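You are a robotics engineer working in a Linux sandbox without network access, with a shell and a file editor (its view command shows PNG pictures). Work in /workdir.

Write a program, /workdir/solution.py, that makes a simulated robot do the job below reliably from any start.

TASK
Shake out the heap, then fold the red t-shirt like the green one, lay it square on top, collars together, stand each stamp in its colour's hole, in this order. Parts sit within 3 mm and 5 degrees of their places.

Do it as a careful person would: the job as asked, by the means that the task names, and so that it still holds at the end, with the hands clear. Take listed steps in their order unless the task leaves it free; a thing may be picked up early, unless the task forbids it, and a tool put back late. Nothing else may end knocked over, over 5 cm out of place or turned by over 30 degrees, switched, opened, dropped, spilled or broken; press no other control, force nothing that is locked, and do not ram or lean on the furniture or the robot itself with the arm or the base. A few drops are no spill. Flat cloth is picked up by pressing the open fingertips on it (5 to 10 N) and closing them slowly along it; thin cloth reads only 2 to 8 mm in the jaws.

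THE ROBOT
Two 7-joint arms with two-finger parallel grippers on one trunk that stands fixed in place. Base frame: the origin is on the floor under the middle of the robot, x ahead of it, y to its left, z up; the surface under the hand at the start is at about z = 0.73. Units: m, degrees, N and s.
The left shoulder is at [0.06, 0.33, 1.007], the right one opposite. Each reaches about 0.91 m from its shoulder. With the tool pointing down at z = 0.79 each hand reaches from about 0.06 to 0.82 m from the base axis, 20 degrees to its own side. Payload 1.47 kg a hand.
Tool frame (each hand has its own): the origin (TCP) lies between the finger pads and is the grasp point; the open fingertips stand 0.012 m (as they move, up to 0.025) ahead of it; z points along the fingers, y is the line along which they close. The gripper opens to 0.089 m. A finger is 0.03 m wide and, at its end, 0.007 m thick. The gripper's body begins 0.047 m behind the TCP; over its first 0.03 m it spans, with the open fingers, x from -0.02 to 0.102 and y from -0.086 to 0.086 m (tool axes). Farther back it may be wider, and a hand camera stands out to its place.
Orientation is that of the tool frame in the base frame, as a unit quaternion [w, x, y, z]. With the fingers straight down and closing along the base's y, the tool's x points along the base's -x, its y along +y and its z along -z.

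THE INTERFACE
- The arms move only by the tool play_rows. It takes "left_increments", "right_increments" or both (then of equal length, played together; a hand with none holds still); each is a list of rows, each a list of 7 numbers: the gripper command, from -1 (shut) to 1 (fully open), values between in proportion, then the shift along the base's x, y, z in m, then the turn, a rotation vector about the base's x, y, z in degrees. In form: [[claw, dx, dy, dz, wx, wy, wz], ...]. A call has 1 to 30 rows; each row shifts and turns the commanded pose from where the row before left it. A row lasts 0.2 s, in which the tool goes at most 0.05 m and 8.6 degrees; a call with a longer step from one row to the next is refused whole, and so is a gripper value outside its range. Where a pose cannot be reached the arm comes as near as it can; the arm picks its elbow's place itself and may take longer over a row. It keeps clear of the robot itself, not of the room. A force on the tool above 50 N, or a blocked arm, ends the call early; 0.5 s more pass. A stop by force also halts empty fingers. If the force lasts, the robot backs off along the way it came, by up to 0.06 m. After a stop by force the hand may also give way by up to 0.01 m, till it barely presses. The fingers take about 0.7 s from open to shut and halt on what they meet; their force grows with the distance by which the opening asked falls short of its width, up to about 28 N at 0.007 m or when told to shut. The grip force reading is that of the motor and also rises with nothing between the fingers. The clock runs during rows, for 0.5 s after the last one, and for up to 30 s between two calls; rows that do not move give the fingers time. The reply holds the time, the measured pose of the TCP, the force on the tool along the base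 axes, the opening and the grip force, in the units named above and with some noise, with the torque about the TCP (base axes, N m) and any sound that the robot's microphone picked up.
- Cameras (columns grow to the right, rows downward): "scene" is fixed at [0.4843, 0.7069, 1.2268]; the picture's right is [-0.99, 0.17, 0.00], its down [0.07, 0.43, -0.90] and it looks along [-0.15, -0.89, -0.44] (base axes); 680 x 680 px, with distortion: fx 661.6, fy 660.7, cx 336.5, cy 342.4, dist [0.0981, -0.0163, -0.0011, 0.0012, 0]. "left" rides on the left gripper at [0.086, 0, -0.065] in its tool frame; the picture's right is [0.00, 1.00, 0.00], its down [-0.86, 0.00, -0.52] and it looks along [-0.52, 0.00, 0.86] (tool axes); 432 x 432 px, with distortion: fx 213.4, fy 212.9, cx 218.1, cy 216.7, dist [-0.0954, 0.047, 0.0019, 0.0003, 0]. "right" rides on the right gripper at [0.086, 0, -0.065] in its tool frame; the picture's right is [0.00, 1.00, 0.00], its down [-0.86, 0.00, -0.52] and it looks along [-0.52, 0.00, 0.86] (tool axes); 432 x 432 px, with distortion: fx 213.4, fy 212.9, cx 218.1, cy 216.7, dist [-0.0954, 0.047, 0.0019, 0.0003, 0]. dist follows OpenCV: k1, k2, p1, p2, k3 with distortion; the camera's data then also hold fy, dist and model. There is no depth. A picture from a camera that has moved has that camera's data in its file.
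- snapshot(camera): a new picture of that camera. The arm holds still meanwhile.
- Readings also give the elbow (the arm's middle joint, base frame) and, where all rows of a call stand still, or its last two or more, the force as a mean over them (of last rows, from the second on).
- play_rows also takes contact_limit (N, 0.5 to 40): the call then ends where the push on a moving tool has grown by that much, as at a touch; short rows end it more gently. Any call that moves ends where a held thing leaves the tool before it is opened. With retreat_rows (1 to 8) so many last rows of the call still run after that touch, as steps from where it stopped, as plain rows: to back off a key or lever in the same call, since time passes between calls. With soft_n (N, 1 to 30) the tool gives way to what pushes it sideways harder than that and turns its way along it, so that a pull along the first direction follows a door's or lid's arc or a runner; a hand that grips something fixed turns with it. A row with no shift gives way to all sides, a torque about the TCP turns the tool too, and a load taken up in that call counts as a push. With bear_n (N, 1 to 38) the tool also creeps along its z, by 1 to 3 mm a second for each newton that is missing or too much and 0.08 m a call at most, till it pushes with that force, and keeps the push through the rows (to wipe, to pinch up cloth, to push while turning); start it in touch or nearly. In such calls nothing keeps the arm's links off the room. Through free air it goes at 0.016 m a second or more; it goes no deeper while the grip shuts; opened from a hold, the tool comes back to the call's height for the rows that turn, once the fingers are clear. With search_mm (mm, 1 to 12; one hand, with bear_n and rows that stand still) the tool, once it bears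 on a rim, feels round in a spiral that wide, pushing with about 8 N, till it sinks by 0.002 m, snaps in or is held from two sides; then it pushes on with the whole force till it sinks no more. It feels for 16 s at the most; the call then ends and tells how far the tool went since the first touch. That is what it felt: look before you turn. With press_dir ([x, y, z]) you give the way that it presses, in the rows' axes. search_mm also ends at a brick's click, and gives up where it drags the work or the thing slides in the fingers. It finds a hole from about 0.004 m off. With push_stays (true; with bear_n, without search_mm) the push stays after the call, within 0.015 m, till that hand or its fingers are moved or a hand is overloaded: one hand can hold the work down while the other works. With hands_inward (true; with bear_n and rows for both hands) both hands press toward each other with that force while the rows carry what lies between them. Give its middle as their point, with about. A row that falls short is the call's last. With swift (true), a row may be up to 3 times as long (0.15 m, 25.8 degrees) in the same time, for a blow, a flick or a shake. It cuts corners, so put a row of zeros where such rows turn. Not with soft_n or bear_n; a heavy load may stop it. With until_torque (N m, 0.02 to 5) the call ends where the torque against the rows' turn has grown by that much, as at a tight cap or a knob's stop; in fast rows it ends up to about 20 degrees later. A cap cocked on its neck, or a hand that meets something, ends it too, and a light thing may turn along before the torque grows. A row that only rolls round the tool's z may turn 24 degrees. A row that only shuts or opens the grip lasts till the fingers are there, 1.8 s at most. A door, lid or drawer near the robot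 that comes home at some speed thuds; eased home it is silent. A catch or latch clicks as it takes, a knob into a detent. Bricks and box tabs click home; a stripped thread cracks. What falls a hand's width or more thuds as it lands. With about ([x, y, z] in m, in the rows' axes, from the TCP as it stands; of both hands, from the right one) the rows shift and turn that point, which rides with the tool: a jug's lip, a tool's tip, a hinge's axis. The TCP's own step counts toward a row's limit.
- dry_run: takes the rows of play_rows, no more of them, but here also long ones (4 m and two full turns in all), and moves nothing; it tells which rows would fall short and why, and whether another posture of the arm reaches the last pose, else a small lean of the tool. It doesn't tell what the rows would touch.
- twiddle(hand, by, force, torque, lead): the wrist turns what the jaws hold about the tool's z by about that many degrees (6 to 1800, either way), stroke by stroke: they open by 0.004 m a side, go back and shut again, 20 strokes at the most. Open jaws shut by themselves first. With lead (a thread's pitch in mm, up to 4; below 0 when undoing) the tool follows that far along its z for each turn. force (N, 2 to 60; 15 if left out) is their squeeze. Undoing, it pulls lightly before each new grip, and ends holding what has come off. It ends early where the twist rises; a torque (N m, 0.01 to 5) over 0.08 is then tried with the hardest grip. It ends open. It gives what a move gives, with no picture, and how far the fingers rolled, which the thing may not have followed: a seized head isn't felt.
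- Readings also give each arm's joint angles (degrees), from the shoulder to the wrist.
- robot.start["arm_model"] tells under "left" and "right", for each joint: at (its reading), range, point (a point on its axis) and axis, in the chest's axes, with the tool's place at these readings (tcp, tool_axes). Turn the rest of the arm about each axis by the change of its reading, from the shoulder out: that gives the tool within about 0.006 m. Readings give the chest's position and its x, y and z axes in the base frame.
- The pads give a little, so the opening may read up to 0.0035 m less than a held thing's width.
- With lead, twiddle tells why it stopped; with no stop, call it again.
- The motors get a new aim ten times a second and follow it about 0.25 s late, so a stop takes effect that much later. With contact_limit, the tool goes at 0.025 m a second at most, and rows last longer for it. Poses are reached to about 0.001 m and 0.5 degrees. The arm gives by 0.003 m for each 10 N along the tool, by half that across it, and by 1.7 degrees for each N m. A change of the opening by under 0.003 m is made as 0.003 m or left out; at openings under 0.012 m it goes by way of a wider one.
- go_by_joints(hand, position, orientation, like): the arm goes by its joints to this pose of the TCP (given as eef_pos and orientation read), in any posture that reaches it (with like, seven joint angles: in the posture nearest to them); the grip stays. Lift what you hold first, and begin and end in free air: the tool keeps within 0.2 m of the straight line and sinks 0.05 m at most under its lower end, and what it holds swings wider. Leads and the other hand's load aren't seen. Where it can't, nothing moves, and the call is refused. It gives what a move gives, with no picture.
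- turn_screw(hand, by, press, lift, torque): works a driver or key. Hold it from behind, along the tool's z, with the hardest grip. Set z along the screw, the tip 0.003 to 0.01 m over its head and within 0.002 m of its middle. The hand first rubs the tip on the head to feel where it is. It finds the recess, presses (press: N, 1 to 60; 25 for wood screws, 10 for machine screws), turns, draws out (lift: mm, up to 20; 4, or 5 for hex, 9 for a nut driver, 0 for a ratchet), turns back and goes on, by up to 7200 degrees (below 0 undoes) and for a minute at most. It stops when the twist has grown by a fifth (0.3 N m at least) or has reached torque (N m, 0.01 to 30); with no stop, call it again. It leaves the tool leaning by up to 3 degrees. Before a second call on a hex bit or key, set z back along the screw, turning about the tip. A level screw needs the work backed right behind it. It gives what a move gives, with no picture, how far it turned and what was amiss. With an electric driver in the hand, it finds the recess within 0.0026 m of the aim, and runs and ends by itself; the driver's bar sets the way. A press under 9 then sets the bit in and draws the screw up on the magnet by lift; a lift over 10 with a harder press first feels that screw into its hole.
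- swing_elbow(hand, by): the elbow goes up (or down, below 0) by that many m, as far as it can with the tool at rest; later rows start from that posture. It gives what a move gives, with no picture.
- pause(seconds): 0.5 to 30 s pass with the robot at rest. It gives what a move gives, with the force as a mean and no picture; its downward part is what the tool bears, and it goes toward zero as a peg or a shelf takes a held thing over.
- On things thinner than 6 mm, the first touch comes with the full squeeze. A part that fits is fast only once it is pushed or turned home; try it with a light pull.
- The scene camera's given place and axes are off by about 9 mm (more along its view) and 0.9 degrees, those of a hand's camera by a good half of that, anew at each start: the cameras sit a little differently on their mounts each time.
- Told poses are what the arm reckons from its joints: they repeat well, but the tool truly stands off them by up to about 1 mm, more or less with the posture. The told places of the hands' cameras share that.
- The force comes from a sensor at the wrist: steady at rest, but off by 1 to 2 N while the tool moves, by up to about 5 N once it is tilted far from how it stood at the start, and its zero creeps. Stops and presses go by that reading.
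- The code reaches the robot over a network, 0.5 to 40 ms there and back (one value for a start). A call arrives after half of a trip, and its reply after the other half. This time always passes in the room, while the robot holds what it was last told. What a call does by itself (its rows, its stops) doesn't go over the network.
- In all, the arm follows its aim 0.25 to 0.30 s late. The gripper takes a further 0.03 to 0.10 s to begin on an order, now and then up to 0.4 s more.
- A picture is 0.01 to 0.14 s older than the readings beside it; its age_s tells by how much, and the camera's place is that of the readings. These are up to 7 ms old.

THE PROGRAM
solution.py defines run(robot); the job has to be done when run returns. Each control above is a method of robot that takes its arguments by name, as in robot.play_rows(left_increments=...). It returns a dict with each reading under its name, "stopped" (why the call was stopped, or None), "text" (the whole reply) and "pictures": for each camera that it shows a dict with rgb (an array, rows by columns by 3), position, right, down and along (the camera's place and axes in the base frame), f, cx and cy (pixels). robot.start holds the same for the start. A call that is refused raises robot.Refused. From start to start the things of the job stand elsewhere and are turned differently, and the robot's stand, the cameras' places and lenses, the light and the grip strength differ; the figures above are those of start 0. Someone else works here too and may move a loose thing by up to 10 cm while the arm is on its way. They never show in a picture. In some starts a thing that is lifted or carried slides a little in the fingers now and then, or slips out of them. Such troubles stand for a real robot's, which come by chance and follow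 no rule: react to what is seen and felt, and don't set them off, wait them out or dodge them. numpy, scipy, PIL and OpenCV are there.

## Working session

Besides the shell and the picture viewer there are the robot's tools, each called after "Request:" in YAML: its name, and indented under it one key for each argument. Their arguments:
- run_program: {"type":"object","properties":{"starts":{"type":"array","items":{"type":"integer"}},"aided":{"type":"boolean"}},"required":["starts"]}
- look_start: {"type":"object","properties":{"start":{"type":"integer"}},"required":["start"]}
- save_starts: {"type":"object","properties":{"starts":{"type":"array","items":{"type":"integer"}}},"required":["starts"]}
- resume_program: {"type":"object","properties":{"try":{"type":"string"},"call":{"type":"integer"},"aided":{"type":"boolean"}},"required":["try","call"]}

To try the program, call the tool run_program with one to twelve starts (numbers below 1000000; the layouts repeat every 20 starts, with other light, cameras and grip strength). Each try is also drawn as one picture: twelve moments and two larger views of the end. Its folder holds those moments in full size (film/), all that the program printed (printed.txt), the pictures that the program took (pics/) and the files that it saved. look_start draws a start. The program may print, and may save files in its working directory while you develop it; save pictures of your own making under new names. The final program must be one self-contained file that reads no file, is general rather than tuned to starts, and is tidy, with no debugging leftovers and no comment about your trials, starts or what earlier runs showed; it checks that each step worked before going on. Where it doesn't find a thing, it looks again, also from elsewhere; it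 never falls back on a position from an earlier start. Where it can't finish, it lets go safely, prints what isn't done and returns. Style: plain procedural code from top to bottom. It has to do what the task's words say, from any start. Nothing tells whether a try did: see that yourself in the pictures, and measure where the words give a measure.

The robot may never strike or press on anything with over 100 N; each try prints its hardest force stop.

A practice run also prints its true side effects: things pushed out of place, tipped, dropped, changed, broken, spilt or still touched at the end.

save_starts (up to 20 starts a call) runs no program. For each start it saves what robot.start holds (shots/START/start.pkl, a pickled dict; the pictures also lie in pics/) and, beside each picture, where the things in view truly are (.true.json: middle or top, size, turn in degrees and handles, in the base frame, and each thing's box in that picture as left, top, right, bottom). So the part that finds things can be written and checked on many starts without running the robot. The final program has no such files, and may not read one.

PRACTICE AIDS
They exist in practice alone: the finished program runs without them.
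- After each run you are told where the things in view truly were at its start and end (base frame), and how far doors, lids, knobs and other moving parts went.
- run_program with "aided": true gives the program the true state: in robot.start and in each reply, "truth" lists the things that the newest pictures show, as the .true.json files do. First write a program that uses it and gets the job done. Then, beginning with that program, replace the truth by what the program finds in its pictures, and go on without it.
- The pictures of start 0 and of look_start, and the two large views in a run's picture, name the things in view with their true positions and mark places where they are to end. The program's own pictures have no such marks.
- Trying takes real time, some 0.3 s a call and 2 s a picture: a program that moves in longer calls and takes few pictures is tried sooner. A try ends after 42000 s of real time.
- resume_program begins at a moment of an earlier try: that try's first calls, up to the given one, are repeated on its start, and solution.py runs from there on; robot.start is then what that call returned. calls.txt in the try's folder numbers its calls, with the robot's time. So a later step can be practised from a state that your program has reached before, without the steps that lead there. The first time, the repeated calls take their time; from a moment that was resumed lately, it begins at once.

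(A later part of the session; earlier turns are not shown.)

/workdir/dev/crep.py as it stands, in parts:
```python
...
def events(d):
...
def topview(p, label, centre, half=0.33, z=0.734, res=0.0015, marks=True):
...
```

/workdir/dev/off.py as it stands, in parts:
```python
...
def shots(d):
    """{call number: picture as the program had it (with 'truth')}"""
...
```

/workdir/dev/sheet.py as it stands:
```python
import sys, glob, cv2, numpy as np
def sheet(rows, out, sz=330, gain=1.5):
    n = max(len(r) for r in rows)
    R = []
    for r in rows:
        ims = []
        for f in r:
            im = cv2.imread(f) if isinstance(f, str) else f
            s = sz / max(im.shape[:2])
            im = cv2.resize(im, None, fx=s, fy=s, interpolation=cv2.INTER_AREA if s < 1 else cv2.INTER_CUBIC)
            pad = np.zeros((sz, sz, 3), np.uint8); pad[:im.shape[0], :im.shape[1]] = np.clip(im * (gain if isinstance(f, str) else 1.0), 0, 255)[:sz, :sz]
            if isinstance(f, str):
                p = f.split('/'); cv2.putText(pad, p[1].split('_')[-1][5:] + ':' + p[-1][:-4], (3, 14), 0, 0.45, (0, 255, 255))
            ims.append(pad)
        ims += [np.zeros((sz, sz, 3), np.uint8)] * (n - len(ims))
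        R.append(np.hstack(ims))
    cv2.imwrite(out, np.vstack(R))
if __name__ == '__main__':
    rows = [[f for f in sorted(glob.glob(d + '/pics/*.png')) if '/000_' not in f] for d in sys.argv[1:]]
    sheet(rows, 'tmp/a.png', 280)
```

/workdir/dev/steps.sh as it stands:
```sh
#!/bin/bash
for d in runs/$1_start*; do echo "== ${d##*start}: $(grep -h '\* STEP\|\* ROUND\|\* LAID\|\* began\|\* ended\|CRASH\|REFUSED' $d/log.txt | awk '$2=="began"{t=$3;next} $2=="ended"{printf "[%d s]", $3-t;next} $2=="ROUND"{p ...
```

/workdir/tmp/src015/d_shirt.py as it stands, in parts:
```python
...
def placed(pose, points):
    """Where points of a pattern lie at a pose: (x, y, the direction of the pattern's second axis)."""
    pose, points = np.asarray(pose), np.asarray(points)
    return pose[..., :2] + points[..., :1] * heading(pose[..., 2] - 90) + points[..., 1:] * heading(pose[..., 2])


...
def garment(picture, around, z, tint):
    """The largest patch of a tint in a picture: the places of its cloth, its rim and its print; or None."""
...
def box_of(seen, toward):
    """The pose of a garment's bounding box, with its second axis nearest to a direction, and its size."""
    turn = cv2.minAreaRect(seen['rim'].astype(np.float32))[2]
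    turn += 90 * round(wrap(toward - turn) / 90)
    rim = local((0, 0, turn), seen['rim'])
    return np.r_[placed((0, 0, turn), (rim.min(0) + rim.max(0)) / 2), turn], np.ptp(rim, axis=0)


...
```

Request:
run_program:
  starts: [60,63,66,67,68,69,70,78,93,65,72,77]

```text
start 60: the program ran to its end; ended at 1129 s after 699 calls; force stops 0; side effects: none; picture: runs/015_start60/film.png
truly, at the start (base frame, m): red t-shirt middle [0.429, 0.168, 0.758], its own corners (two of the hem, then the upper outer ends) [[0.465, 0.223, 0.732], [0.373, 0.221, 0.732], [0.338, 0.201, 0.731], [0.52, 0.186, 0.731]], the middle of its top edge [0.379, 0.08, 0.732], 20% lying open; red peg stamp middle [0.68, -0.219, 0.758], turned -70.0 degrees; orange peg stamp middle [0.627, -0.098, 0.758], turned -68.0 degrees; yellow peg stamp middle [0.665, -0.285, 0.758], turned -101.0 degrees; green peg stamp middle [0.601, -0.188, 0.758], turned -107.0 degrees; blue peg stamp middle [0.586, -0.362, 0.758], turned -116.0 degrees; purple peg stamp middle [0.552, -0.26, 0.758], turned -94.0 degrees; folded green t-shirt middle [0.367, -0.268, 0.744], turned -91.0 degrees; gift tray middle [0.367, -0.245, 0.742], turned -90.0 degrees
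truly, at the end (base frame, m): red t-shirt middle [0.361, -0.272, 0.768], its own corners (two of the hem, then the upper outer ends) [[0.467, -0.232, 0.765], [0.454, -0.308, 0.763], [0.387, -0.331, 0.764], [0.393, -0.325, 0.777]], the middle of its top edge [0.464, -0.249, 0.765], 26% lying open; red peg stamp middle [0.482, -0.129, 0.762], turned -40.0 degrees; orange peg stamp middle [0.436, -0.13, 0.762], turned -68.0 degrees; yellow peg stamp middle [0.39, -0.13, 0.762], turned -41.0 degrees; green peg stamp middle [0.344, -0.129, 0.762], turned 163.0 degrees; blue peg stamp middle [0.299, -0.129, 0.762], turned -116.0 degrees; purple peg stamp middle [0.253, -0.129, 0.762], turned -65.0 degrees; folded green t-shirt middle [0.367, -0.269, 0.744], turned -91.0 degrees; gift tray middle [0.367, -0.246, 0.742], turned -90.0 degrees
Done: the red t-shirt lies folded on the green one and the stamps stand in their holes.

start 63: the program ran to its end; ended at 710 s after 423 calls; force stops 0; side effects: none; picture: runs/015_start63/film.png
truly, at the start (base frame, m): red t-shirt middle [0.426, 0.15, 0.758], its own corners (two of the hem, then the upper outer ends) [[0.455, 0.091, 0.732], [0.5, 0.171, 0.732], [0.499, 0.212, 0.731], [0.394, 0.062, 0.731]], the middle of its top edge [0.374, 0.238, 0.732], 20% lying open; red peg stamp middle [0.61, -0.21, 0.758], turned -121.0 degrees; orange peg stamp middle [0.632, -0.151, 0.758], turned -101.0 degrees; yellow peg stamp middle [0.666, -0.366, 0.758], turned -96.0 degrees; green peg stamp middle [0.634, -0.105, 0.758], turned -56.0 degrees; blue peg stamp middle [0.66, -0.217, 0.758], turned -57.0 degrees; purple peg stamp middle [0.55, -0.267, 0.758], turned -120.0 degrees; folded green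 t-shirt middle [0.367, -0.268, 0.744], turned -91.0 degrees; gift tray middle [0.367, -0.245, 0.742], turned -90.0 degrees
truly, at the end (base frame, m): red t-shirt middle [0.357, -0.259, 0.768], its own corners (two of the hem, then the upper outer ends) [[0.442, -0.23, 0.759], [0.455, -0.286, 0.761], [0.409, -0.238, 0.76], [0.401, -0.247, 0.775]], the middle of its top edge [0.458, -0.251, 0.756], 26% lying open; red peg stamp middle [0.479, -0.123, 0.762], turned -121.0 degrees; orange peg stamp middle [0.432, -0.122, 0.762], turned -101.0 degrees; yellow peg stamp middle [0.388, -0.122, 0.762], turned 160.0 degrees; green peg stamp middle [0.342, -0.122, 0.762], turned 18.0 degrees; blue peg stamp middle [0.294, -0.122, 0.762], turned -85.0 degrees; purple peg stamp middle [0.249, -0.121, 0.762], turned 180.0 degrees; folded green t-shirt middle [0.364, -0.262, 0.744], turned -92.0 degrees; gift tray middle [0.363, -0.239, 0.742], turned -90.0 degrees
Done: the red t-shirt lies folded on the green one and the stamps stand in their holes.

start 66: the program ran to its end; ended at 1189 s after 718 calls; force stops 0; side effects: none; picture: runs/015_start66/film.png
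truly, at the start (base frame, m): red t-shirt middle [0.413, 0.167, 0.758], its own corners (two of the hem, then the upper outer ends) [[0.356, 0.199, 0.732], [0.364, 0.107, 0.732], [0.387, 0.074, 0.731], [0.389, 0.257, 0.731]], the middle of its top edge [0.505, 0.123, 0.732], 20% lying open; red peg stamp middle [0.667, -0.193, 0.758], turned -106.0 degrees; orange peg stamp middle [0.581, -0.105, 0.758], turned -109.0 degrees; yellow peg stamp middle [0.624, -0.354, 0.758], turned -78.0 degrees; green peg stamp middle [0.642, -0.127, 0.758], turned -74.0 degrees; blue peg stamp middle [0.581, -0.297, 0.758], turned -112.0 degrees; purple peg stamp middle [0.543, -0.234, 0.758], turned -88.0 degrees; folded green t-shirt middle [0.367, -0.268, 0.744], turned -91.0 degrees; gift tray middle [0.367, -0.245, 0.742], turned -90.0 degrees
truly, at the end (base frame, m): red t-shirt middle [0.355, -0.27, 0.768], its own corners (two of the hem, then the upper outer ends) [[0.476, -0.211, 0.763], [0.473, -0.284, 0.768], [0.302, -0.279, 0.763], [0.368, -0.342, 0.772]], the middle of its top edge [0.455, -0.287, 0.772], 28% lying open; red peg stamp middle [0.48, -0.127, 0.762], turned -106.0 degrees; orange peg stamp middle [0.435, -0.126, 0.762], turned -109.0 degrees; yellow peg stamp middle [0.388, -0.127, 0.762], turned -107.0 degrees; green peg stamp middle [0.343, -0.127, 0.762], turned -119.0 degrees; blue peg stamp middle [0.298, -0.127, 0.762], turned -111.0 degrees; purple peg stamp middle [0.251, -0.127, 0.762], turned -57.0 degrees; folded green t-shirt middle [0.367, -0.267, 0.744], turned -91.0 degrees; gift tray middle [0.367, -0.244, 0.742], turned -90.0 degrees
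Not done: the red t-shirt lies on the green one, but not neatly.

start 67: the program ran to its end; ended at 1111 s after 711 calls; force stops 0; side effects: none; picture: runs/015_start67/film.png
truly, at the start (base frame, m): red t-shirt middle [0.431, 0.165, 0.758], its own corners (two of the hem, then the upper outer ends) [[0.484, 0.204, 0.732], [0.398, 0.235, 0.732], [0.358, 0.228, 0.731], [0.523, 0.15, 0.731]], the middle of its top edge [0.353, 0.1, 0.732], 21% lying open; red peg stamp middle [0.677, -0.247, 0.758], turned -53.0 degrees; orange peg stamp middle [0.597, -0.192, 0.758], turned -81.0 degrees; yellow peg stamp middle [0.675, -0.404, 0.758], turned -92.0 degrees; green peg stamp middle [0.639, -0.14, 0.758], turned -73.0 degrees; blue peg stamp middle [0.599, -0.241, 0.758], turned -107.0 degrees; purple peg stamp middle [0.552, -0.253, 0.758], turned -68.0 degrees; folded green t-shirt middle [0.367, -0.268, 0.744], turned -91.0 degrees; gift tray middle [0.367, -0.245, 0.742], turned -90.0 degrees
truly, at the end (base frame, m): red t-shirt middle [0.527, 0.215, 0.735], its own corners (two of the hem, then the upper outer ends) [[0.361, 0.433, 0.735], [0.273, 0.141, 0.734], [0.582, 0.018, 0.731], [0.664, 0.328, 0.731]], the middle of its top edge [0.716, 0.147, 0.732], 93% lying open; red peg stamp middle [0.677, -0.247, 0.758], turned -53.0 degrees; orange peg stamp middle [0.597, -0.192, 0.758], turned -81.0 degrees; yellow peg stamp middle [0.675, -0.404, 0.758], turned -92.0 degrees; green peg stamp middle [0.639, -0.14, 0.758], turned -73.0 degrees; blue peg stamp middle [0.599, -0.241, 0.758], turned -107.0 degrees; purple peg stamp middle [0.552, -0.253, 0.758], turned -68.0 degrees; folded green t-shirt middle [0.367, -0.268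, 0.744], turned -91.0 degrees; gift tray middle [0.367, -0.245, 0.742], turned -90.0 degrees
Not done: the red t-shirt does not lie folded on the green one, so the stamps were left as they are.

start 68: the program ran to its end; ended at 953 s after 589 calls; force stops 0; side effects: none; picture: runs/015_start68/film.png
truly, at the start (base frame, m): red t-shirt middle [0.416, 0.151, 0.758], its own corners (two of the hem, then the upper outer ends) [[0.384, 0.094, 0.732], [0.476, 0.103, 0.732], [0.509, 0.126, 0.731], [0.326, 0.127, 0.731]], the middle of its top edge [0.459, 0.244, 0.732], 20% lying open; red peg stamp middle [0.597, -0.263, 0.758], turned -87.0 degrees; orange peg stamp middle [0.609, -0.105, 0.758], turned -119.0 degrees; yellow peg stamp middle [0.623, -0.386, 0.758], turned -82.0 degrees; green peg stamp middle [0.667, -0.226, 0.758], turned -109.0 degrees; blue peg stamp middle [0.558, -0.274, 0.758], turned -92.0 degrees; purple peg stamp middle [0.567, -0.17, 0.758], turned -63.0 degrees; folded green t-shirt middle [0.367, -0.268, 0.744], turned -91.0 degrees; gift tray middle [0.367, -0.245, 0.742], turned -90.0 degrees
truly, at the end (base frame, m): red t-shirt middle [0.466, 0.163, 0.745], its own corners (two of the hem, then the upper outer ends) [[0.472, 0.228, 0.743], [0.499, 0.198, 0.735], [0.516, 0.136, 0.741], [0.519, 0.194, 0.757]], the middle of its top edge [0.519, 0.268, 0.737], 27% lying open; red peg stamp middle [0.597, -0.263, 0.758], turned -87.0 degrees; orange peg stamp middle [0.609, -0.105, 0.758], turned -119.0 degrees; yellow peg stamp middle [0.623, -0.386, 0.758], turned -82.0 degrees; green peg stamp middle [0.667, -0.226, 0.758], turned -109.0 degrees; blue peg stamp middle [0.558, -0.274, 0.758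], turned -92.0 degrees; purple peg stamp middle [0.567, -0.17, 0.758], turned -63.0 degrees; folded green t-shirt middle [0.367, -0.268, 0.744], turned -91.0 degrees; gift tray middle [0.367, -0.245, 0.742], turned -90.0 degrees
Not done: the red t-shirt does not lie folded on the green one, so the stamps were left as they are.

start 69: the program ran to its end; ended at 1296 s after 785 calls; force stops 0; side effects: none; picture: runs/015_start69/film.png
truly, at the start (base frame, m): red t-shirt middle [0.429, 0.169, 0.758], its own corners (two of the hem, then the upper outer ends) [[0.464, 0.224, 0.732], [0.373, 0.221, 0.732], [0.338, 0.2, 0.731], [0.52, 0.187, 0.731]], the middle of its top edge [0.38, 0.079, 0.732], 20% lying open; red peg stamp middle [0.649, -0.255, 0.758], turned -62.0 degrees; orange peg stamp middle [0.613, -0.181, 0.758], turned -95.0 degrees; yellow peg stamp middle [0.549, -0.263, 0.758], turned -68.0 degrees; green peg stamp middle [0.602, -0.138, 0.758], turned -70.0 degrees; blue peg stamp middle [0.659, -0.38, 0.758], turned -50.0 degrees; purple peg stamp middle [0.561, -0.19, 0.758], turned -109.0 degrees; folded green t-shirt middle [0.367, -0.268, 0.744], turned -91.0 degrees; gift tray middle [0.367, -0.245, 0.742], turned -90.0 degrees
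truly, at the end (base frame, m): red t-shirt middle [0.361, -0.262, 0.768], its own corners (two of the hem, then the upper outer ends) [[0.461, -0.245, 0.763], [0.461, -0.295, 0.768], [0.42, -0.221, 0.767], [0.397, -0.245, 0.771]], the middle of its top edge [0.457, -0.229, 0.767], 26% lying open; red peg stamp middle [0.482, -0.125, 0.762], turned -62.0 degrees; orange peg stamp middle [0.438, -0.126, 0.762], turned -96.0 degrees; yellow peg stamp middle [0.391, -0.125, 0.762], turned -79.0 degrees; green peg stamp middle [0.345, -0.125, 0.762], turned -172.0 degrees; blue peg stamp middle [0.298, -0.125, 0.762], turned -79.0 degrees; purple peg stamp middle [0.253, -0.125, 0.762], turned -96.0 degrees; folded green t-shirt middle [0.368, -0.265, 0.744], turned -92.0 degrees; gift tray middle [0.368, -0.242, 0.742], turned -90.0 degrees
Not done: the red t-shirt lies on the green one, but not neatly.

start 70: the program ran to its end; ended at 1108 s after 691 calls; force stops 0; side effects: none; picture: runs/015_start70/film.png
truly, at the start (base frame, m): red t-shirt middle [0.414, 0.167, 0.758], its own corners (two of the hem, then the upper outer ends) [[0.358, 0.202, 0.732], [0.361, 0.111, 0.732], [0.382, 0.076, 0.731], [0.395, 0.258, 0.731]], the middle of its top edge [0.503, 0.118, 0.732], 20% lying open; red peg stamp middle [0.613, -0.223, 0.758], turned -87.0 degrees; orange peg stamp middle [0.685, -0.152, 0.758], turned -106.0 degrees; yellow peg stamp middle [0.673, -0.377, 0.758], turned -90.0 degrees; green peg stamp middle [0.63, -0.156, 0.758], turned -74.0 degrees; blue peg stamp middle [0.55, -0.313, 0.758], turned -58.0 degrees; purple peg stamp middle [0.571, -0.189, 0.758], turned -102.0 degrees; folded green t-shirt middle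 [0.367, -0.268, 0.744], turned -91.0 degrees; gift tray middle [0.367, -0.245, 0.742], turned -90.0 degrees
truly, at the end (base frame, m): red t-shirt middle [0.471, 0.212, 0.734], its own corners (two of the hem, then the upper outer ends) [[0.4, 0.468, 0.732], [0.68, 0.373, 0.732], [0.667, 0.045, 0.742], [0.215, 0.174, 0.738]], the middle of its top edge [0.425, 0.04, 0.732], 95% lying open; red peg stamp middle [0.613, -0.223, 0.758], turned -87.0 degrees; orange peg stamp middle [0.685, -0.152, 0.758], turned -106.0 degrees; yellow peg stamp middle [0.673, -0.377, 0.758], turned -90.0 degrees; green peg stamp middle [0.63, -0.156, 0.758], turned -74.0 degrees; blue peg stamp middle [0.55, -0.313, 0.758], turned -58.0 degrees; purple peg stamp middle [0.571, -0.189, 0.758], turned -102.0 degrees; folded green t-shirt middle [0.367, -0.268, 0.744], turned -91.0 degrees; gift tray middle [0.367, -0.245, 0.742], turned -90.0 degrees
Not done: the red t-shirt does not lie folded on the green one, so the stamps were left as they are.

start 78: the program ran to its end; ended at 1091 s after 673 calls; force stops 0; side effects: none; picture: runs/015_start78/film.png
truly, at the start (base frame, m): red t-shirt middle [0.426, 0.15, 0.758], its own corners (two of the hem, then the upper outer ends) [[0.459, 0.093, 0.732], [0.499, 0.176, 0.732], [0.496, 0.216, 0.731], [0.401, 0.06, 0.731]], the middle of its top edge [0.369, 0.235, 0.732], 20% lying open; red peg stamp middle [0.677, -0.279, 0.758], turned -129.0 degrees; orange peg stamp middle [0.626, -0.157, 0.758], turned -128.0 degrees; yellow peg stamp middle [0.621, -0.348, 0.758], turned -96.0 degrees; green peg stamp middle [0.57, -0.12, 0.758], turned -58.0 degrees; blue peg stamp middle [0.681, -0.19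, 0.758], turned -84.0 degrees; purple peg stamp middle [0.635, -0.095, 0.758], turned -75.0 degrees; folded green t-shirt middle [0.367, -0.268, 0.744], turned -91.0 degrees; gift tray middle [0.367, -0.245, 0.742], turned -90.0 degrees
truly, at the end (base frame, m): red t-shirt middle [0.577, 0.224, 0.737], its own corners (two of the hem, then the upper outer ends) [[0.437, 0.289, 0.747], [0.505, 0.035, 0.732], [0.405, 0.131, 0.731], [0.744, 0.444, 0.74]], the middle of its top edge [0.537, 0.35, 0.735], 53% lying open; red peg stamp middle [0.677, -0.279, 0.758], turned -129.0 degrees; orange peg stamp middle [0.626, -0.157, 0.758], turned -128.0 degrees; yellow peg stamp middle [0.621, -0.348, 0.758], turned -96.0 degrees; green peg stamp middle [0.57, -0.12, 0.758], turned -58.0 degrees; blue peg stamp middle [0.681, -0.19, 0.758], turned -84.0 degrees; purple peg stamp middle [0.635, -0.095, 0.758], turned -75.0 degrees; folded green t-shirt middle [0.367, -0.268, 0.744], turned -91.0 degrees; gift tray middle [0.367, -0.245, 0.742], turned -90.0 degrees
Not done: the red t-shirt does not lie folded on the green one, so the stamps were left as they are.

start 93: the program ran to its end; ended at 1087 s after 695 calls; force stops 0; side effects: none; picture: runs/015_start93/film.png
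truly, at the start (base frame, m): red t-shirt middle [0.437, -0.047, 0.757], its own corners (two of the hem, then the upper outer ends) [[0.448, -0.047, 0.731], [0.396, -0.02, 0.731], [0.361, -0.001, 0.732], [0.519, -0.09, 0.731]], the middle of its top edge [0.388, 0.048, 0.733], 25% lying open; red peg stamp middle [0.674, -0.532, 0.758], turned -102.0 degrees; orange peg stamp middle [0.596, -0.332, 0.758], turned -73.0 degrees; yellow peg stamp middle [0.571, -0.586, 0.758], turned -121.0 degrees; green peg stamp middle [0.661, -0.432, 0.758], turned -88.0 degrees; blue peg stamp middle [0.549, -0.486, 0.758], turned -53.0 degrees; purple peg stamp middle [0.597, -0.479, 0.758], turned -76.0 degrees; folded green t-shirt middle [0.367, -0.468, 0.744], turned -91.0 degrees; gift tray middle [0.367, -0.445, 0.742], turned -90.0 degrees
truly, at the end (base frame, m): red t-shirt middle [0.429, 0.326, 0.747], its own corners (two of the hem, then the upper outer ends) [[0.446, 0.476, 0.736], [0.42, 0.437, 0.748], [0.446, 0.163, 0.759], [0.456, 0.278, 0.732]], the middle of its top edge [0.408, 0.274, 0.732], 39% lying open; red peg stamp middle [0.674, -0.532, 0.758], turned -102.0 degrees; orange peg stamp middle [0.596, -0.332, 0.758], turned -73.0 degrees; yellow peg stamp middle [0.571, -0.586, 0.758], turned -121.0 degrees; green peg stamp middle [0.661, -0.432, 0.758], turned -88.0 degrees; blue peg stamp middle [0.549, -0.486, 0.758], turned -53.0 degrees; purple peg stamp middle [0.597, -0.479, 0.758], turned -76.0 degrees; gift tray middle [0.367, -0.445, 0.742], turned -90.0 degrees
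Not done: the red t-shirt does not lie folded on the green one, so the stamps were left as they are.

start 65: the program ran to its end; ended at 1388 s after 834 calls; force stops 0; side effects: none; picture: runs/015_start65/film.png
truly, at the start (base frame, m): red t-shirt middle [0.438, 0.165, 0.757], its own corners (two of the hem, then the upper outer ends) [[0.446, 0.172, 0.731], [0.389, 0.158, 0.731], [0.35, 0.149, 0.732], [0.527, 0.186, 0.731]], the middle of its top edge [0.338, 0.204, 0.733], 24% lying open; red peg stamp middle [0.622, -0.308, 0.758], turned -60.0 degrees; orange peg stamp middle [0.607, -0.135, 0.758], turned -109.0 degrees; yellow peg stamp middle [0.672, -0.285, 0.758], turned -65.0 degrees; green peg stamp middle [0.663, -0.197, 0.758], turned -120.0 degrees; blue peg stamp middle [0.659, -0.378, 0.758], turned -113.0 degrees; purple peg stamp middle [0.618, -0.256, 0.758], turned -79.0 degrees; gift tray middle [0.367, -0.245, 0.742], turned -90.0 degrees; folded green t-shirt middle [0.367, -0.268, 0.744], turned -91.0 degrees
truly, at the end (base frame, m): red t-shirt middle [0.369, -0.275, 0.768], its own corners (two of the hem, then the upper outer ends) [[0.463, -0.219, 0.763], [0.462, -0.366, 0.752], [0.411, -0.381, 0.761], [0.421, -0.311, 0.761]], the middle of its top edge [0.461, -0.237, 0.766], 29% lying open; red peg stamp middle [0.483, -0.13, 0.762], turned -60.0 degrees; orange peg stamp middle [0.438, -0.13, 0.762], turned -109.0 degrees; yellow peg stamp middle [0.391, -0.13, 0.762], turned -110.0 degrees; green peg stamp middle [0.345, -0.13, 0.762], turned -165.0 degrees; blue peg stamp middle [0.299, -0.13, 0.762], turned -143.0 degrees; purple peg stamp middle [0.252, -0.13, 0.762], turned -34.0 degrees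; folded green t-shirt middle [0.368, -0.27, 0.744], turned -91.0 degrees; gift tray middle [0.368, -0.246, 0.742], turned -90.0 degrees
Not done: the red t-shirt lies on the green one, but not neatly.

start 72: the program ran to its end; ended at 1241 s after 765 calls; force stops 0; side effects: none; picture: runs/015_start72/film.png
truly, at the start (base frame, m): red t-shirt middle [0.43, 0.153, 0.758], its own corners (two of the hem, then the upper outer ends) [[0.484, 0.115, 0.732], [0.485, 0.207, 0.732], [0.465, 0.243, 0.731], [0.445, 0.061, 0.731]], the middle of its top edge [0.343, 0.205, 0.732], 20% lying open; red peg stamp middle [0.65, -0.224, 0.758], turned -119.0 degrees; orange peg stamp middle [0.603, -0.155, 0.758], turned -61.0 degrees; yellow peg stamp middle [0.683, -0.353, 0.758], turned -71.0 degrees; green peg stamp middle [0.547, -0.098, 0.758], turned -79.0 degrees; blue peg stamp middle [0.564, -0.372, 0.758], turned -112.0 degrees; purple peg stamp middle [0.645, -0.11, 0.758], turned -95.0 degrees; folded green t-shirt middle [0.367, -0.268, 0.744], turned -91.0 degrees; gift tray middle [0.367, -0.245, 0.742], turned -90.0 degrees
truly, at the end (base frame, m): red t-shirt middle [0.36, -0.268, 0.766], its own corners (two of the hem, then the upper outer ends) [[0.468, -0.217, 0.766], [0.453, -0.374, 0.759], [0.448, -0.289, 0.768], [0.382, -0.305, 0.764]], the middle of its top edge [0.465, -0.222, 0.771], 30% lying open; red peg stamp middle [0.479, -0.124, 0.762], turned -119.0 degrees; orange peg stamp middle [0.432, -0.125, 0.762], turned -61.0 degrees; yellow peg stamp middle [0.386, -0.125, 0.762], turned -117.0 degrees; green peg stamp middle [0.34, -0.126, 0.762], turned -173.0 degrees; blue peg stamp middle [0.294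, -0.126, 0.762], turned -112.0 degrees; purple peg stamp middle [0.248, -0.126, 0.762], turned -154.0 degrees; folded green t-shirt middle [0.365, -0.266, 0.744], turned -91.0 degrees; gift tray middle [0.365, -0.243, 0.742], turned -90.0 degrees
Not done: the red t-shirt lies on the green one, but not neatly.

start 77: the program ran to its end; ended at 1068 s after 651 calls; force stops 0; side effects: none; picture: runs/015_start77/film.png
truly, at the start (base frame, m): red t-shirt middle [0.426, 0.144, 0.757], its own corners (two of the hem, then the upper outer ends) [[0.433, 0.135, 0.731], [0.421, 0.193, 0.731], [0.415, 0.232, 0.732], [0.442, 0.053, 0.731]], the middle of its top edge [0.471, 0.241, 0.733], 24% lying open; red peg stamp middle [0.604, -0.331, 0.758], turned -73.0 degrees; orange peg stamp middle [0.576, -0.109, 0.758], turned -80.0 degrees; yellow peg stamp middle [0.539, -0.425, 0.758], turned -106.0 degrees; green peg stamp middle [0.658, -0.154, 0.758], turned -85.0 degrees; blue peg stamp middle [0.65, -0.315, 0.758], turned -74.0 degrees; purple peg stamp middle [0.624, -0.099, 0.758], turned -59.0 degrees; folded green t-shirt middle [0.367, -0.268, 0.744], turned -91.0 degrees; gift tray middle [0.367, -0.245, 0.742], turned -90.0 degrees
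truly, at the end (base frame, m): red t-shirt middle [0.473, 0.204, 0.734], its own corners (two of the hem, then the upper outer ends) [[0.406, 0.465, 0.733], [0.688, 0.358, 0.731], [0.664, 0.023, 0.738], [0.258, 0.206, 0.737]], the middle of its top edge [0.407, 0.03, 0.734], 94% lying open; red peg stamp middle [0.604, -0.331, 0.758], turned -73.0 degrees; orange peg stamp middle [0.576, -0.109, 0.758], turned -80.0 degrees; yellow peg stamp middle [0.539, -0.425, 0.758], turned -106.0 degrees; green peg stamp middle [0.658, -0.154, 0.758], turned -85.0 degrees; blue peg stamp middle [0.65, -0.315, 0.758], turned -74.0 degrees; purple peg stamp middle [0.624, -0.099, 0.758], turned -59.0 degrees; folded green t-shirt middle [0.367, -0.268, 0.744], turned -91.0 degrees; gift tray middle [0.367, -0.245, 0.742], turned -90.0 degrees
Not done: the red t-shirt does not lie folded on the green one, so the stamps were left as they are.
```

```bash
cd /workdir; dev/steps.sh 015; for d in runs/015_start*; do echo == $d; grep -h "FOLDED\|LAID\|HALF" $d/log.txt | cut -c1-200; done
```

```text
== 60: | rope rope diagonal hem(X) rope rope diagonal shoulders side(n) side fold | rope rope diagonal corner side(n) shoulders hem side(n) side side fold fold half pile LAID [4544 s]
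== 63: | rope rope diagonal corner hem side(n) side fold fold half pile LAID [2408 s]
== 65: | rope rope diagonal corner side side side side shoulders side(n) side fold fold half pile LAID | tray rope rope diagonal shoulders side side side fold fold half pile LAID [5474 s]
== 66: | rope rope diagonal corner side side side fold fold half pile LAID | tray rope rope diagonal shoulders side(n) side side fold fold half pile LAID [4655 s]
== 67: | rope rope diagonal shoulders side fold fold half pile LAID | tray rope rope diagonal shoulders rope rope diagonal corner rope rope diagonal corner rope | rope rope diagonal shoulders hem [5239 s]
== 68: | rope rope diagonal shoulders side(n) side side side fold fold half pile LAID | tray rope rope diagonal corner side(n) side side side fold fold half [4344 s]
== 69: | rope rope diagonal shoulders side(n) side side side side fold fold half pile LAID | tray rope(X) rope rope diagonal shoulders hem side(n) side fold fold half pile LAID [5115 s]
== 70: | rope rope diagonal corner rope rope diagonal corner side side side side hem(n) shoulders side(n) side | side side fold fold half pile LAID | tray rope rope diagonal shoulders side(n) side [5349 s]
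== 72: | rope rope diagonal shoulders side(n) side side fold fold half pile LAID | tray rope rope diagonal shoulders rope rope diagonal hem side(n) side fold fold half pile LAID [5156 s]
== 77: | rope rope diagonal corner rope rope diagonal shoulders hem side side side side hem(n) shoulders | side(n) side fold fold half pile LAID | tray rope rope diagonal shoulders side(n) side [5244 s]
== 78: | rope rope diagonal corner side side side side hem(n) shoulders side(n) side fold fold half pile LAID | tray rope rope diagonal shoulders rope rope diagonal shoulders rope rope diagonal [5345 s]
== 93: | rope rope diagonal corner rope rope diagonal corner rope rope diagonal corner rope rope | rope rope diagonal corner rope rope diagonal corner rope rope diagonal corner rope rope [5255 s]
== runs/015_start60
  * FOLDED 1 [   0.6138    0.4048 -115.5897] 0.0049406826 0.0017257767 [-0.0066 -0.01   -0.0134 -0.0169 -0.0176 -0.0211 -0.0237]
  * FOLDED 1 [   0.5851    0.4201 -115.746 ] 0.0014271013 0.0011804391 [-0.0052 -0.008  -0.0026 -0.0053 -0.0054 -0.0063 -0.009 ]
  * FOLDED 2 (array([   0.5054,    0.2251, -117.4744]), array([0.1662, 0.4403])) [-0.004  -0.0058 -0.0005 -0.0014 -0.004  -0.0076 -0.0103] 0
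  * HALF [   0.4089    0.0271 -117.4744] [ 0.064  -0.0264 -0.064  -0.0264] 0.4403 0.1678
  * FOLDED 3 (array([   0.4584,    0.1308, -119.0546]), array([0.1688, 0.2067])) 1346
  * LAID [0.83 1.03 0.58 0.93 0.05 0.42 0.57] [0.0141 0.0039 0.008  0.0061] [0.2036 0.2256] [-0.0081  0.0067]
== runs/015_start63
  * FOLDED 1 [   0.5414    0.4366 -111.4009] 0.0013807183 0.0016190901 [-0.0066 -0.0069 -0.0072 -0.0098 -0.0123 -0.0134 -0.0163]
  * FOLDED 2 (array([   0.4814,    0.2285, -111.8014]), array([0.1664, 0.4412])) [-0.0015  0.     -0.0026 -0.007  -0.0122 -0.0115 -0.0152] 0
  * HALF [  0.4019   0.0227 248.1986] [ 0.064 -0.026 -0.064 -0.026] 0.4412 0.1833
  * FOLDED 3 (array([  0.4326,   0.1181, 249.444 ]), array([0.1699, 0.2097])) 1491
  * LAID [0.58 0.64 0.31 0.94 0.12 0.12 0.59] [0.0059 0.0082 0.0061 0.0099] [0.1925 0.2346] [-0.0019  0.0025]
== runs/015_start65
  * FOLDED 1 [   0.6316    0.3896 -115.5124] 0.0015966074 0.0024975175 [-0.0074 -0.0054 -0.0052 -0.0078 -0.0111 -0.0064 -0.0071]
  * FOLDED 2 (array([   0.5546,    0.1926, -116.565 ]), array([0.1753, 0.4374])) [ 0.0097  0.0114  0.0105  0.0043 -0.0021  0.0007 -0.0021] 0
  * HALF [   0.458    -0.0036 -116.565 ] [ 0.0652 -0.0253 -0.0652 -0.0253] 0.4374 0.1358
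  * FOLDED 3 (array([   0.5151,    0.1316, -116.565 ]), array([0.1816, 0.2057])) 1294
  * LAID [0.95 1.06 0.01 0.73 0.61 0.69 0.62] [ 0.008  -0.0041  0.016   0.0161] [0.204 0.23 ] [ 0.0052 -0.0164]
  * FOLDED 1 [   0.5888    0.4161 -115.8511] 0.0020019198 0.0012609552 [-0.0049 -0.0078 -0.0071 -0.009  -0.0127 -0.012  -0.0103]
  * FOLDED 2 (array([   0.4991,    0.2206, -120.7247]), array([0.1617, 0.446 ])) [-0.005  -0.0059 -0.005  -0.0049 -0.0076 -0.0104 -0.0086] 0
  * HALF [   0.3864    0.0282 -120.7247] [ 0.0654 -0.0255 -0.0654 -0.0255] 0.446 0.1612
  * FOLDED 3 (array([   0.4436,    0.1363, -119.6044]), array([0.1646, 0.2104])) 1247
  * LAID [ 2.47  2.59 20.55  1.5   3.17  0.21  0.66] [0.042 0.01  0.026 0.01 ] [0.2297 0.247 ] [-0.0053 -0.001 ]
== runs/015_start66
  * FOLDED 1 [   0.5474    0.4348 -110.2896] 0.0011328744 0.0018377805 [-0.0056 -0.0056 -0.005  -0.0062 -0.0094 -0.0096 -0.0107]
  * FOLDED 2 (array([   0.4847,    0.2272, -111.4477]), array([0.1655, 0.4446])) [-0.0016 -0.0021 -0.0047 -0.0059 -0.0078 -0.0089 -0.0122] 0
  * HALF [  0.408    0.0185 248.5523] [ 0.064  -0.0245 -0.064  -0.0245] 0.4446 0.1833
  * FOLDED 3 (array([  0.4368,   0.1143, 249.4439]), array([0.1669, 0.2095])) 1293
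  * LAID [1.06 0.72 0.01 1.02 0.84 0.16 0.6 ] [-0.     0.008  0.018  0.008] [0.196 0.234] [0.0022 0.0034]
  * FOLDED 1 [   0.5858    0.4254 -114.8385] 0.0010723834 0.0015021942 [ 0.0005  0.005   0.005   0.0014 -0.0005 -0.0021 -0.004 ]
  * FOLDED 2 (array([  0.5027,   0.2283, 245.2657]), array([0.1714, 0.4511])) [-0.0048  0.0041  0.0041  0.0023 -0.0005 -0.0022 -0.0033] 0
  * HALF [  0.4117   0.0218 245.2657] [ 0.064  -0.0246 -0.064  -0.0246] 0.4511 0.1825
  * FOLDED 3 (array([  0.4441,   0.1226, 244.4861]), array([0.1825, 0.2202])) 1382
  * LAID [0.94 1.5  0.   0.8  0.39 0.48 0.52] [0.016  0.0041 0.016  0.006 ] [0.212 0.228] [ 0.006  -0.0104]
== runs/015_start67
  * FOLDED 1 [   0.6334    0.3904 -117.0815] 0.0008021249 0.0012030979 [ 0.0009  0.0003 -0.0029 -0.0043 -0.0067 -0.0054 -0.0095]
  * FOLDED 2 (array([   0.5448,    0.1995, -118.9797]), array([0.1745, 0.4423])) [-0.0014  0.004   0.004   0.004   0.0013  0.0013 -0.0059] 0
  * HALF [   0.4339    0.0082 -118.9797] [ 0.0654 -0.0272 -0.0654 -0.0272] 0.4423 0.1437
  * FOLDED 3 (array([  0.5075,   0.1298, 247.5572]), array([0.1816, 0.2095])) 1338
  * LAID [ 2.82  2.19 21.86  1.26  0.72  0.39  0.66] [0.048  0.0021 0.03   0.008 ] [0.2244 0.259 ] [-0.0089 -0.0042]
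== runs/015_start68
  * FOLDED 1 [   0.5915    0.4132 -117.9625] 0.0013716008 0.0013856408 [-0.0045  0.0012  0.0006 -0.0053 -0.0076 -0.0091 -0.0123]
  * FOLDED 2 (array([   0.5004,    0.2225, -119.7976]), array([0.1749, 0.434 ])) [ 0.0003  0.0065  0.0021 -0.0033 -0.0071 -0.0087 -0.0141] 0
  * HALF [   0.4012    0.0292 -119.7976] [ 0.064  -0.0264 -0.064  -0.0264] 0.434 0.1552
  * FOLDED 3 (array([  0.4484,   0.1475, 242.2718]), array([0.1782, 0.2093])) 1329
  * LAID [1.06 1.1  0.71 0.8  0.61 0.33 0.58] [0.006  0.0021 0.018  0.012 ] [0.2068 0.2271] [-0.0023  0.0079]
  * FOLDED 1 [   0.5977    0.4132 -117.4209] 0.0025828602 0.0018476378 [ 0.0004  0.0004 -0.0031 -0.0067 -0.0112 -0.0085 -0.0076]
  * FOLDED 2 (array([   0.5095,    0.216 , -117.9795]), array([0.1736, 0.4426])) [-0.0043  0.0038  0.0029  0.0021 -0.0025  0.0011 -0.0016] 0
  * HALF [   0.4048    0.021  -117.9795] [ 0.0665 -0.0277 -0.0665 -0.0277] 0.4426 0.1615
  * FOLDED 3 (array([  0.4811,   0.1802, 243.435 ]), array([0.1851, 0.2513])) 1554
== runs/015_start69
  * FOLDED 1 [   0.6022    0.4188 -116.6563] 0.0015700741 0.0012297536 [ 0.003   0.0011  0.0055  0.0099  0.0008 -0.0028 -0.0029]
  * FOLDED 2 (array([   0.5041,    0.2259, -118.443 ]), array([0.1741, 0.4418])) [-0.0068 -0.0014  0.0057  0.0039 -0.0041 -0.0104 -0.0104] 0
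  * HALF [  0.406    0.0278 241.557 ] [ 0.064  -0.0242 -0.064  -0.0242] 0.4418 0.1662
  * FOLDED 3 (array([  0.4577,   0.142 , 243.4349]), array([0.1744, 0.2209])) 1306
  * LAID [0.71 1.14 0.67 0.95 0.61 0.37 0.52] [0.012  0.0019 0.012  0.0101] [0.2056 0.2278] [-0.004   0.0085]
  * FOLDED 1 [   0.5465    0.4361 -109.7669] 0.0011814164 0.0014649314 [-0.0025 -0.004  -0.0027 -0.0042 -0.0069 -0.0063 -0.0083]
  * FOLDED 2 (array([   0.4858,    0.2297, -110.3949]), array([0.1616, 0.4432])) [-0.0039 -0.0046 -0.0046 -0.0053 -0.0085 -0.009  -0.0108] 0
  * HALF [  0.4121   0.0207 249.6051] [ 0.064  -0.0248 -0.064  -0.0248] 0.4432 0.1873
  * FOLDED 3 (array([   0.4535,    0.1085, -112.2759]), array([0.1644, 0.2085])) 1182
  * LAID [0.94 0.81 0.9  0.99 1.89 0.46 0.63] [0.002 0.004 0.016 0.008] [0.1996 0.2277] [-0.0108 -0.0038]
== runs/015_start70
  * FOLDED 1 [   0.5933    0.4209 -115.8381] 0.0016759648 0.0014960954 [-0.0166 -0.007  -0.0062 -0.0063 -0.0083 -0.0084 -0.0085]
  * FOLDED 2 (array([   0.5096,    0.2192, -117.7342]), array([0.1768, 0.4466])) [ 0.0022  0.0103  0.0067  0.0067  0.0049  0.0022 -0.0023] 0
  * HALF [  0.4087   0.02   242.2658] [ 0.0661 -0.0238 -0.0661 -0.0238] 0.4466 0.1652
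  * FOLDED 3 (array([  0.4732,   0.1217, 243.1038]), array([0.1835, 0.2195])) 1486
  * LAID [1.06 1.17 0.   0.67 0.   0.65 0.52] [0.008 0.002 0.018 0.01 ] [0.206 0.23 ] [-0.0126 -0.0101]
== runs/015_start72
  * FOLDED 1 [   0.5208    0.4262 -108.146 ] 0.0015519088 0.001928439 [ 0.0011  0.0045  0.0029 -0.0012 -0.0021  0.0007 -0.0003]
  * FOLDED 2 (array([   0.456 ,    0.2258, -108.869 ]), array([0.1708, 0.4377])) [-0.0078 -0.0046 -0.0046 -0.0084 -0.0084  0.0043 -0.0109] 0
  * HALF [  0.3923   0.0162 251.131 ] [ 0.064 -0.024 -0.064 -0.024] 0.4377 0.1813
  * FOLDED 3 (array([  0.4227,   0.1132, 252.7185]), array([0.1678, 0.2149])) 1457
  * LAID [0.71 0.4  1.33 0.89 0.39 0.41 0.52] [-0.002  0.01   0.01   0.012] [0.1898 0.2301] [ 0.009  -0.0052]
  * FOLDED 1 [   0.6342    0.4091 -114.493 ] 0.0014563142 0.0018963537 [ 0.0039 -0.0048 -0.0106 -0.012  -0.0153 -0.0121 -0.0108]
  * FOLDED 2 (array([  0.5593,   0.2062, 248.6294]), array([0.1824, 0.4391])) [ 0.0148  0.0057  0.0005 -0.0003 -0.0093 -0.0093 -0.004 ] 0
  * HALF [  0.4737   0.004  248.6294] [ 0.064  -0.0236 -0.064  -0.0236] 0.4391 0.1627
  * FOLDED 3 (array([  0.5281,   0.109 , 251.301 ]), array([0.1867, 0.2038])) 1369
  * LAID [1.65 2.5  0.   1.02 0.89 0.69 0.61] [0.028  0.002  0.022  0.0081] [0.228 0.228] [-0.0136 -0.0105]
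== runs/015_start77
  * FOLDED 1 [   0.632     0.3931 -116.9912] 0.0016498907 0.0018183669 [ 0.0063  0.0032 -0.0017 -0.0022 -0.0053 -0.0048 -0.0053]
  * FOLDED 2 (array([  0.5504,   0.1993, 244.3845]), array([0.1762, 0.4421])) [ 0.0093  0.0067  0.0048  0.0022 -0.0077 -0.0068 -0.0085] 0
  * HALF [  0.4472   0.0036 244.3845] [ 0.064  -0.0265 -0.064  -0.0265] 0.4421 0.1514
  * FOLDED 3 (array([  0.5146,   0.1362, 248.7495]), array([0.1939, 0.2301])) 1613
  * LAID [2.34 2.65 0.47 1.28 0.27 0.12 0.56] [0.0132 0.0137 0.0398 0.0054] [0.2337 0.2355] [-0.0024 -0.0019]
== runs/015_start78
  * FOLDED 1 [   0.6225    0.401  -117.8356] 0.001442743 0.0015543099 [-0.0022 -0.0025 -0.003  -0.0089 -0.0101 -0.0098 -0.0138]
  * FOLDED 2 (array([   0.5387,    0.2066, -117.9371]), array([0.1713, 0.448 ])) [ 0.0014  0.0032  0.0023 -0.0013 -0.0049 -0.0048 -0.0085] 0
  * HALF [  0.4402   0.0053 242.0629] [ 0.064  -0.0239 -0.064  -0.0239] 0.448 0.1502
  * FOLDED 3 (array([  0.4962,   0.1303, 245.2249]), array([0.1768, 0.2197])) 1397
  * LAID [ 2.47  2.31 21.02  1.23  0.61  0.59  0.56] [0.042 0.002 0.022 0.012] [0.2247 0.2453] [-0.0079 -0.0124]
== runs/015_start93
```

```bash
cd /workdir; cat dev/off.py | head -70; cat > tmp/c16.py <<'E'
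"""Strip, packet and pile for lanes: c16.py RUN size lanes (lane or lane:round)"""
import sys; sys.path.insert(0,'/workdir/dev')
from crep import *
run=sys.argv[1]; size=int(sys.argv[2]); rows=[[],[],[]]
for a in sys.argv[3:]:
    k,*r=a.split(':'); r=int(r[0]) if r else 0
    d=f'runs/{run}_start{k}'; S=shots(d); ev=events(d)
    reds=[n for n,lab in ev if lab.startswith('seen red')]; end=reds[r] if len(reds)>r else 1e9
    for row,start in zip(rows,('seen shirt fold','seen shirt half','seen red')):
        m=[n for n,lab in ev if lab.startswith(start) and n<=end]
        if not m: row.append(np.zeros((9,9,3),np.uint8)); continue
        m=m[-1]; red='red' in start
        if red: c=np.mean(list(S[m]['rings'].values()),0)-(0,0.14)
        else: c=garment(S[m],(0.45,0.15),0.74,'red')['cloth'].mean(0)
        im,pix=topview(S[m],f'{k}#{m}',c,0.25 if 'fold' in start else 0.16,0.766 if red else 0.742,0.001 if 'fold' in start else 0.0007)
        im=np.uint8(255*(im/255.)**0.75)
        if red:
            g=garment(S[max(n for n,lab in ev if lab.startswith('seen green') and n<m)],c,0.745,'green'); b,s=box_of(g,0)
            cv2.polylines(im,[pix(placed(b,s*1.05/2*np.array([(1,1),(1,-1),(-1,-1),(-1,1)])))],True,(255,255,0),1)
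        row.append(im)
sheet(rows,'tmp/a.png',size)
E
python3 tmp/c16.py 015 260 60 63 65 65:1 66 66:1 67 68; cp tmp/a.png tmp/a1.png;  python3 tmp/c16.py 015 260 69 69:1 70 72 72:1 77 78 68:1
```

```text
"""Offline access to the program's functions and to saved pictures."""
import sys, glob, json, pickle, os
sys.path.insert(0, '/workdir/dev')
import numpy as np, cv2
np.set_printoptions(precision=4, suppress=True, linewidth=220)
def note(*a, **k): pass
for _f in sorted(glob.glob('/workdir/src/*.py')):
    exec(compile(open(_f).read(), _f, 'exec'))
from sheet import sheet
def load(path, mount=np.zeros(6)):
    path = path[:-4] if path.endswith('.png') else path
    p = json.load(open(path + '.json'))
    p = {k: (np.array(v) if isinstance(v, list) else v) for k, v in p.items()}
    p['rgb'] = cv2.imread(path + '.png')[:, :, ::-1].copy()
    p['told'] = p['position'], np.array([p['right'], p['down'], p['along']])
    return corrected(p, mount)
def bgr(rgb, gain=None):
    gain = gain or 130 / max(np.percentile(rgb.max(-1), 70), 1)
    return np.clip(rgb[..., ::-1] * gain, 0, 255).astype(np.uint8).copy()
def calls(d):
    f = open(d + '/calls.pkl', 'rb'); out = []
    while True:
        try: out.append(pickle.load(f))
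        except EOFError: return out
def shots(d):
    """{call number: picture as the program had it (with 'truth')}"""
    cs = calls(d); files = [f for f in sorted(glob.glob(d + '/pics/*.png'), key=lambda f: int(os.path.basename(f).split('_')[0])) if '/000_' not in f]
    out = {}
    snaps = [(i + 1, c) for i, c in enumerate(cs) if c[0] == 'snapshot']
    for (n, c), f in zip(snaps, files):
        cam = c[1]['camera']; st = c[3]
        p = load(f, st['mount'].get(cam, np.zeros(6))); p['white'] = (st['white'] or {}).get(cam); p['cam'] = cam
        p['truth'] = {t['name']: t for t in c[2].get('truth', [])}; p['rings'] = st['rings']
        out[n] = p
    return out
def use_model(k):
    st = pickle.load(open(f'/workdir/shots/{k % 20}/start.pkl', 'rb'))
    state.update(reply=st, model=st['arm_model'], chest=np.array(st['chest position']), wall=-0.48 - 0.2 * (k % 20 == 13))
    state['aim'] = {h: measured(h, at(yaw=0, width=WIDE)) for h in HANDS}
    return st
```

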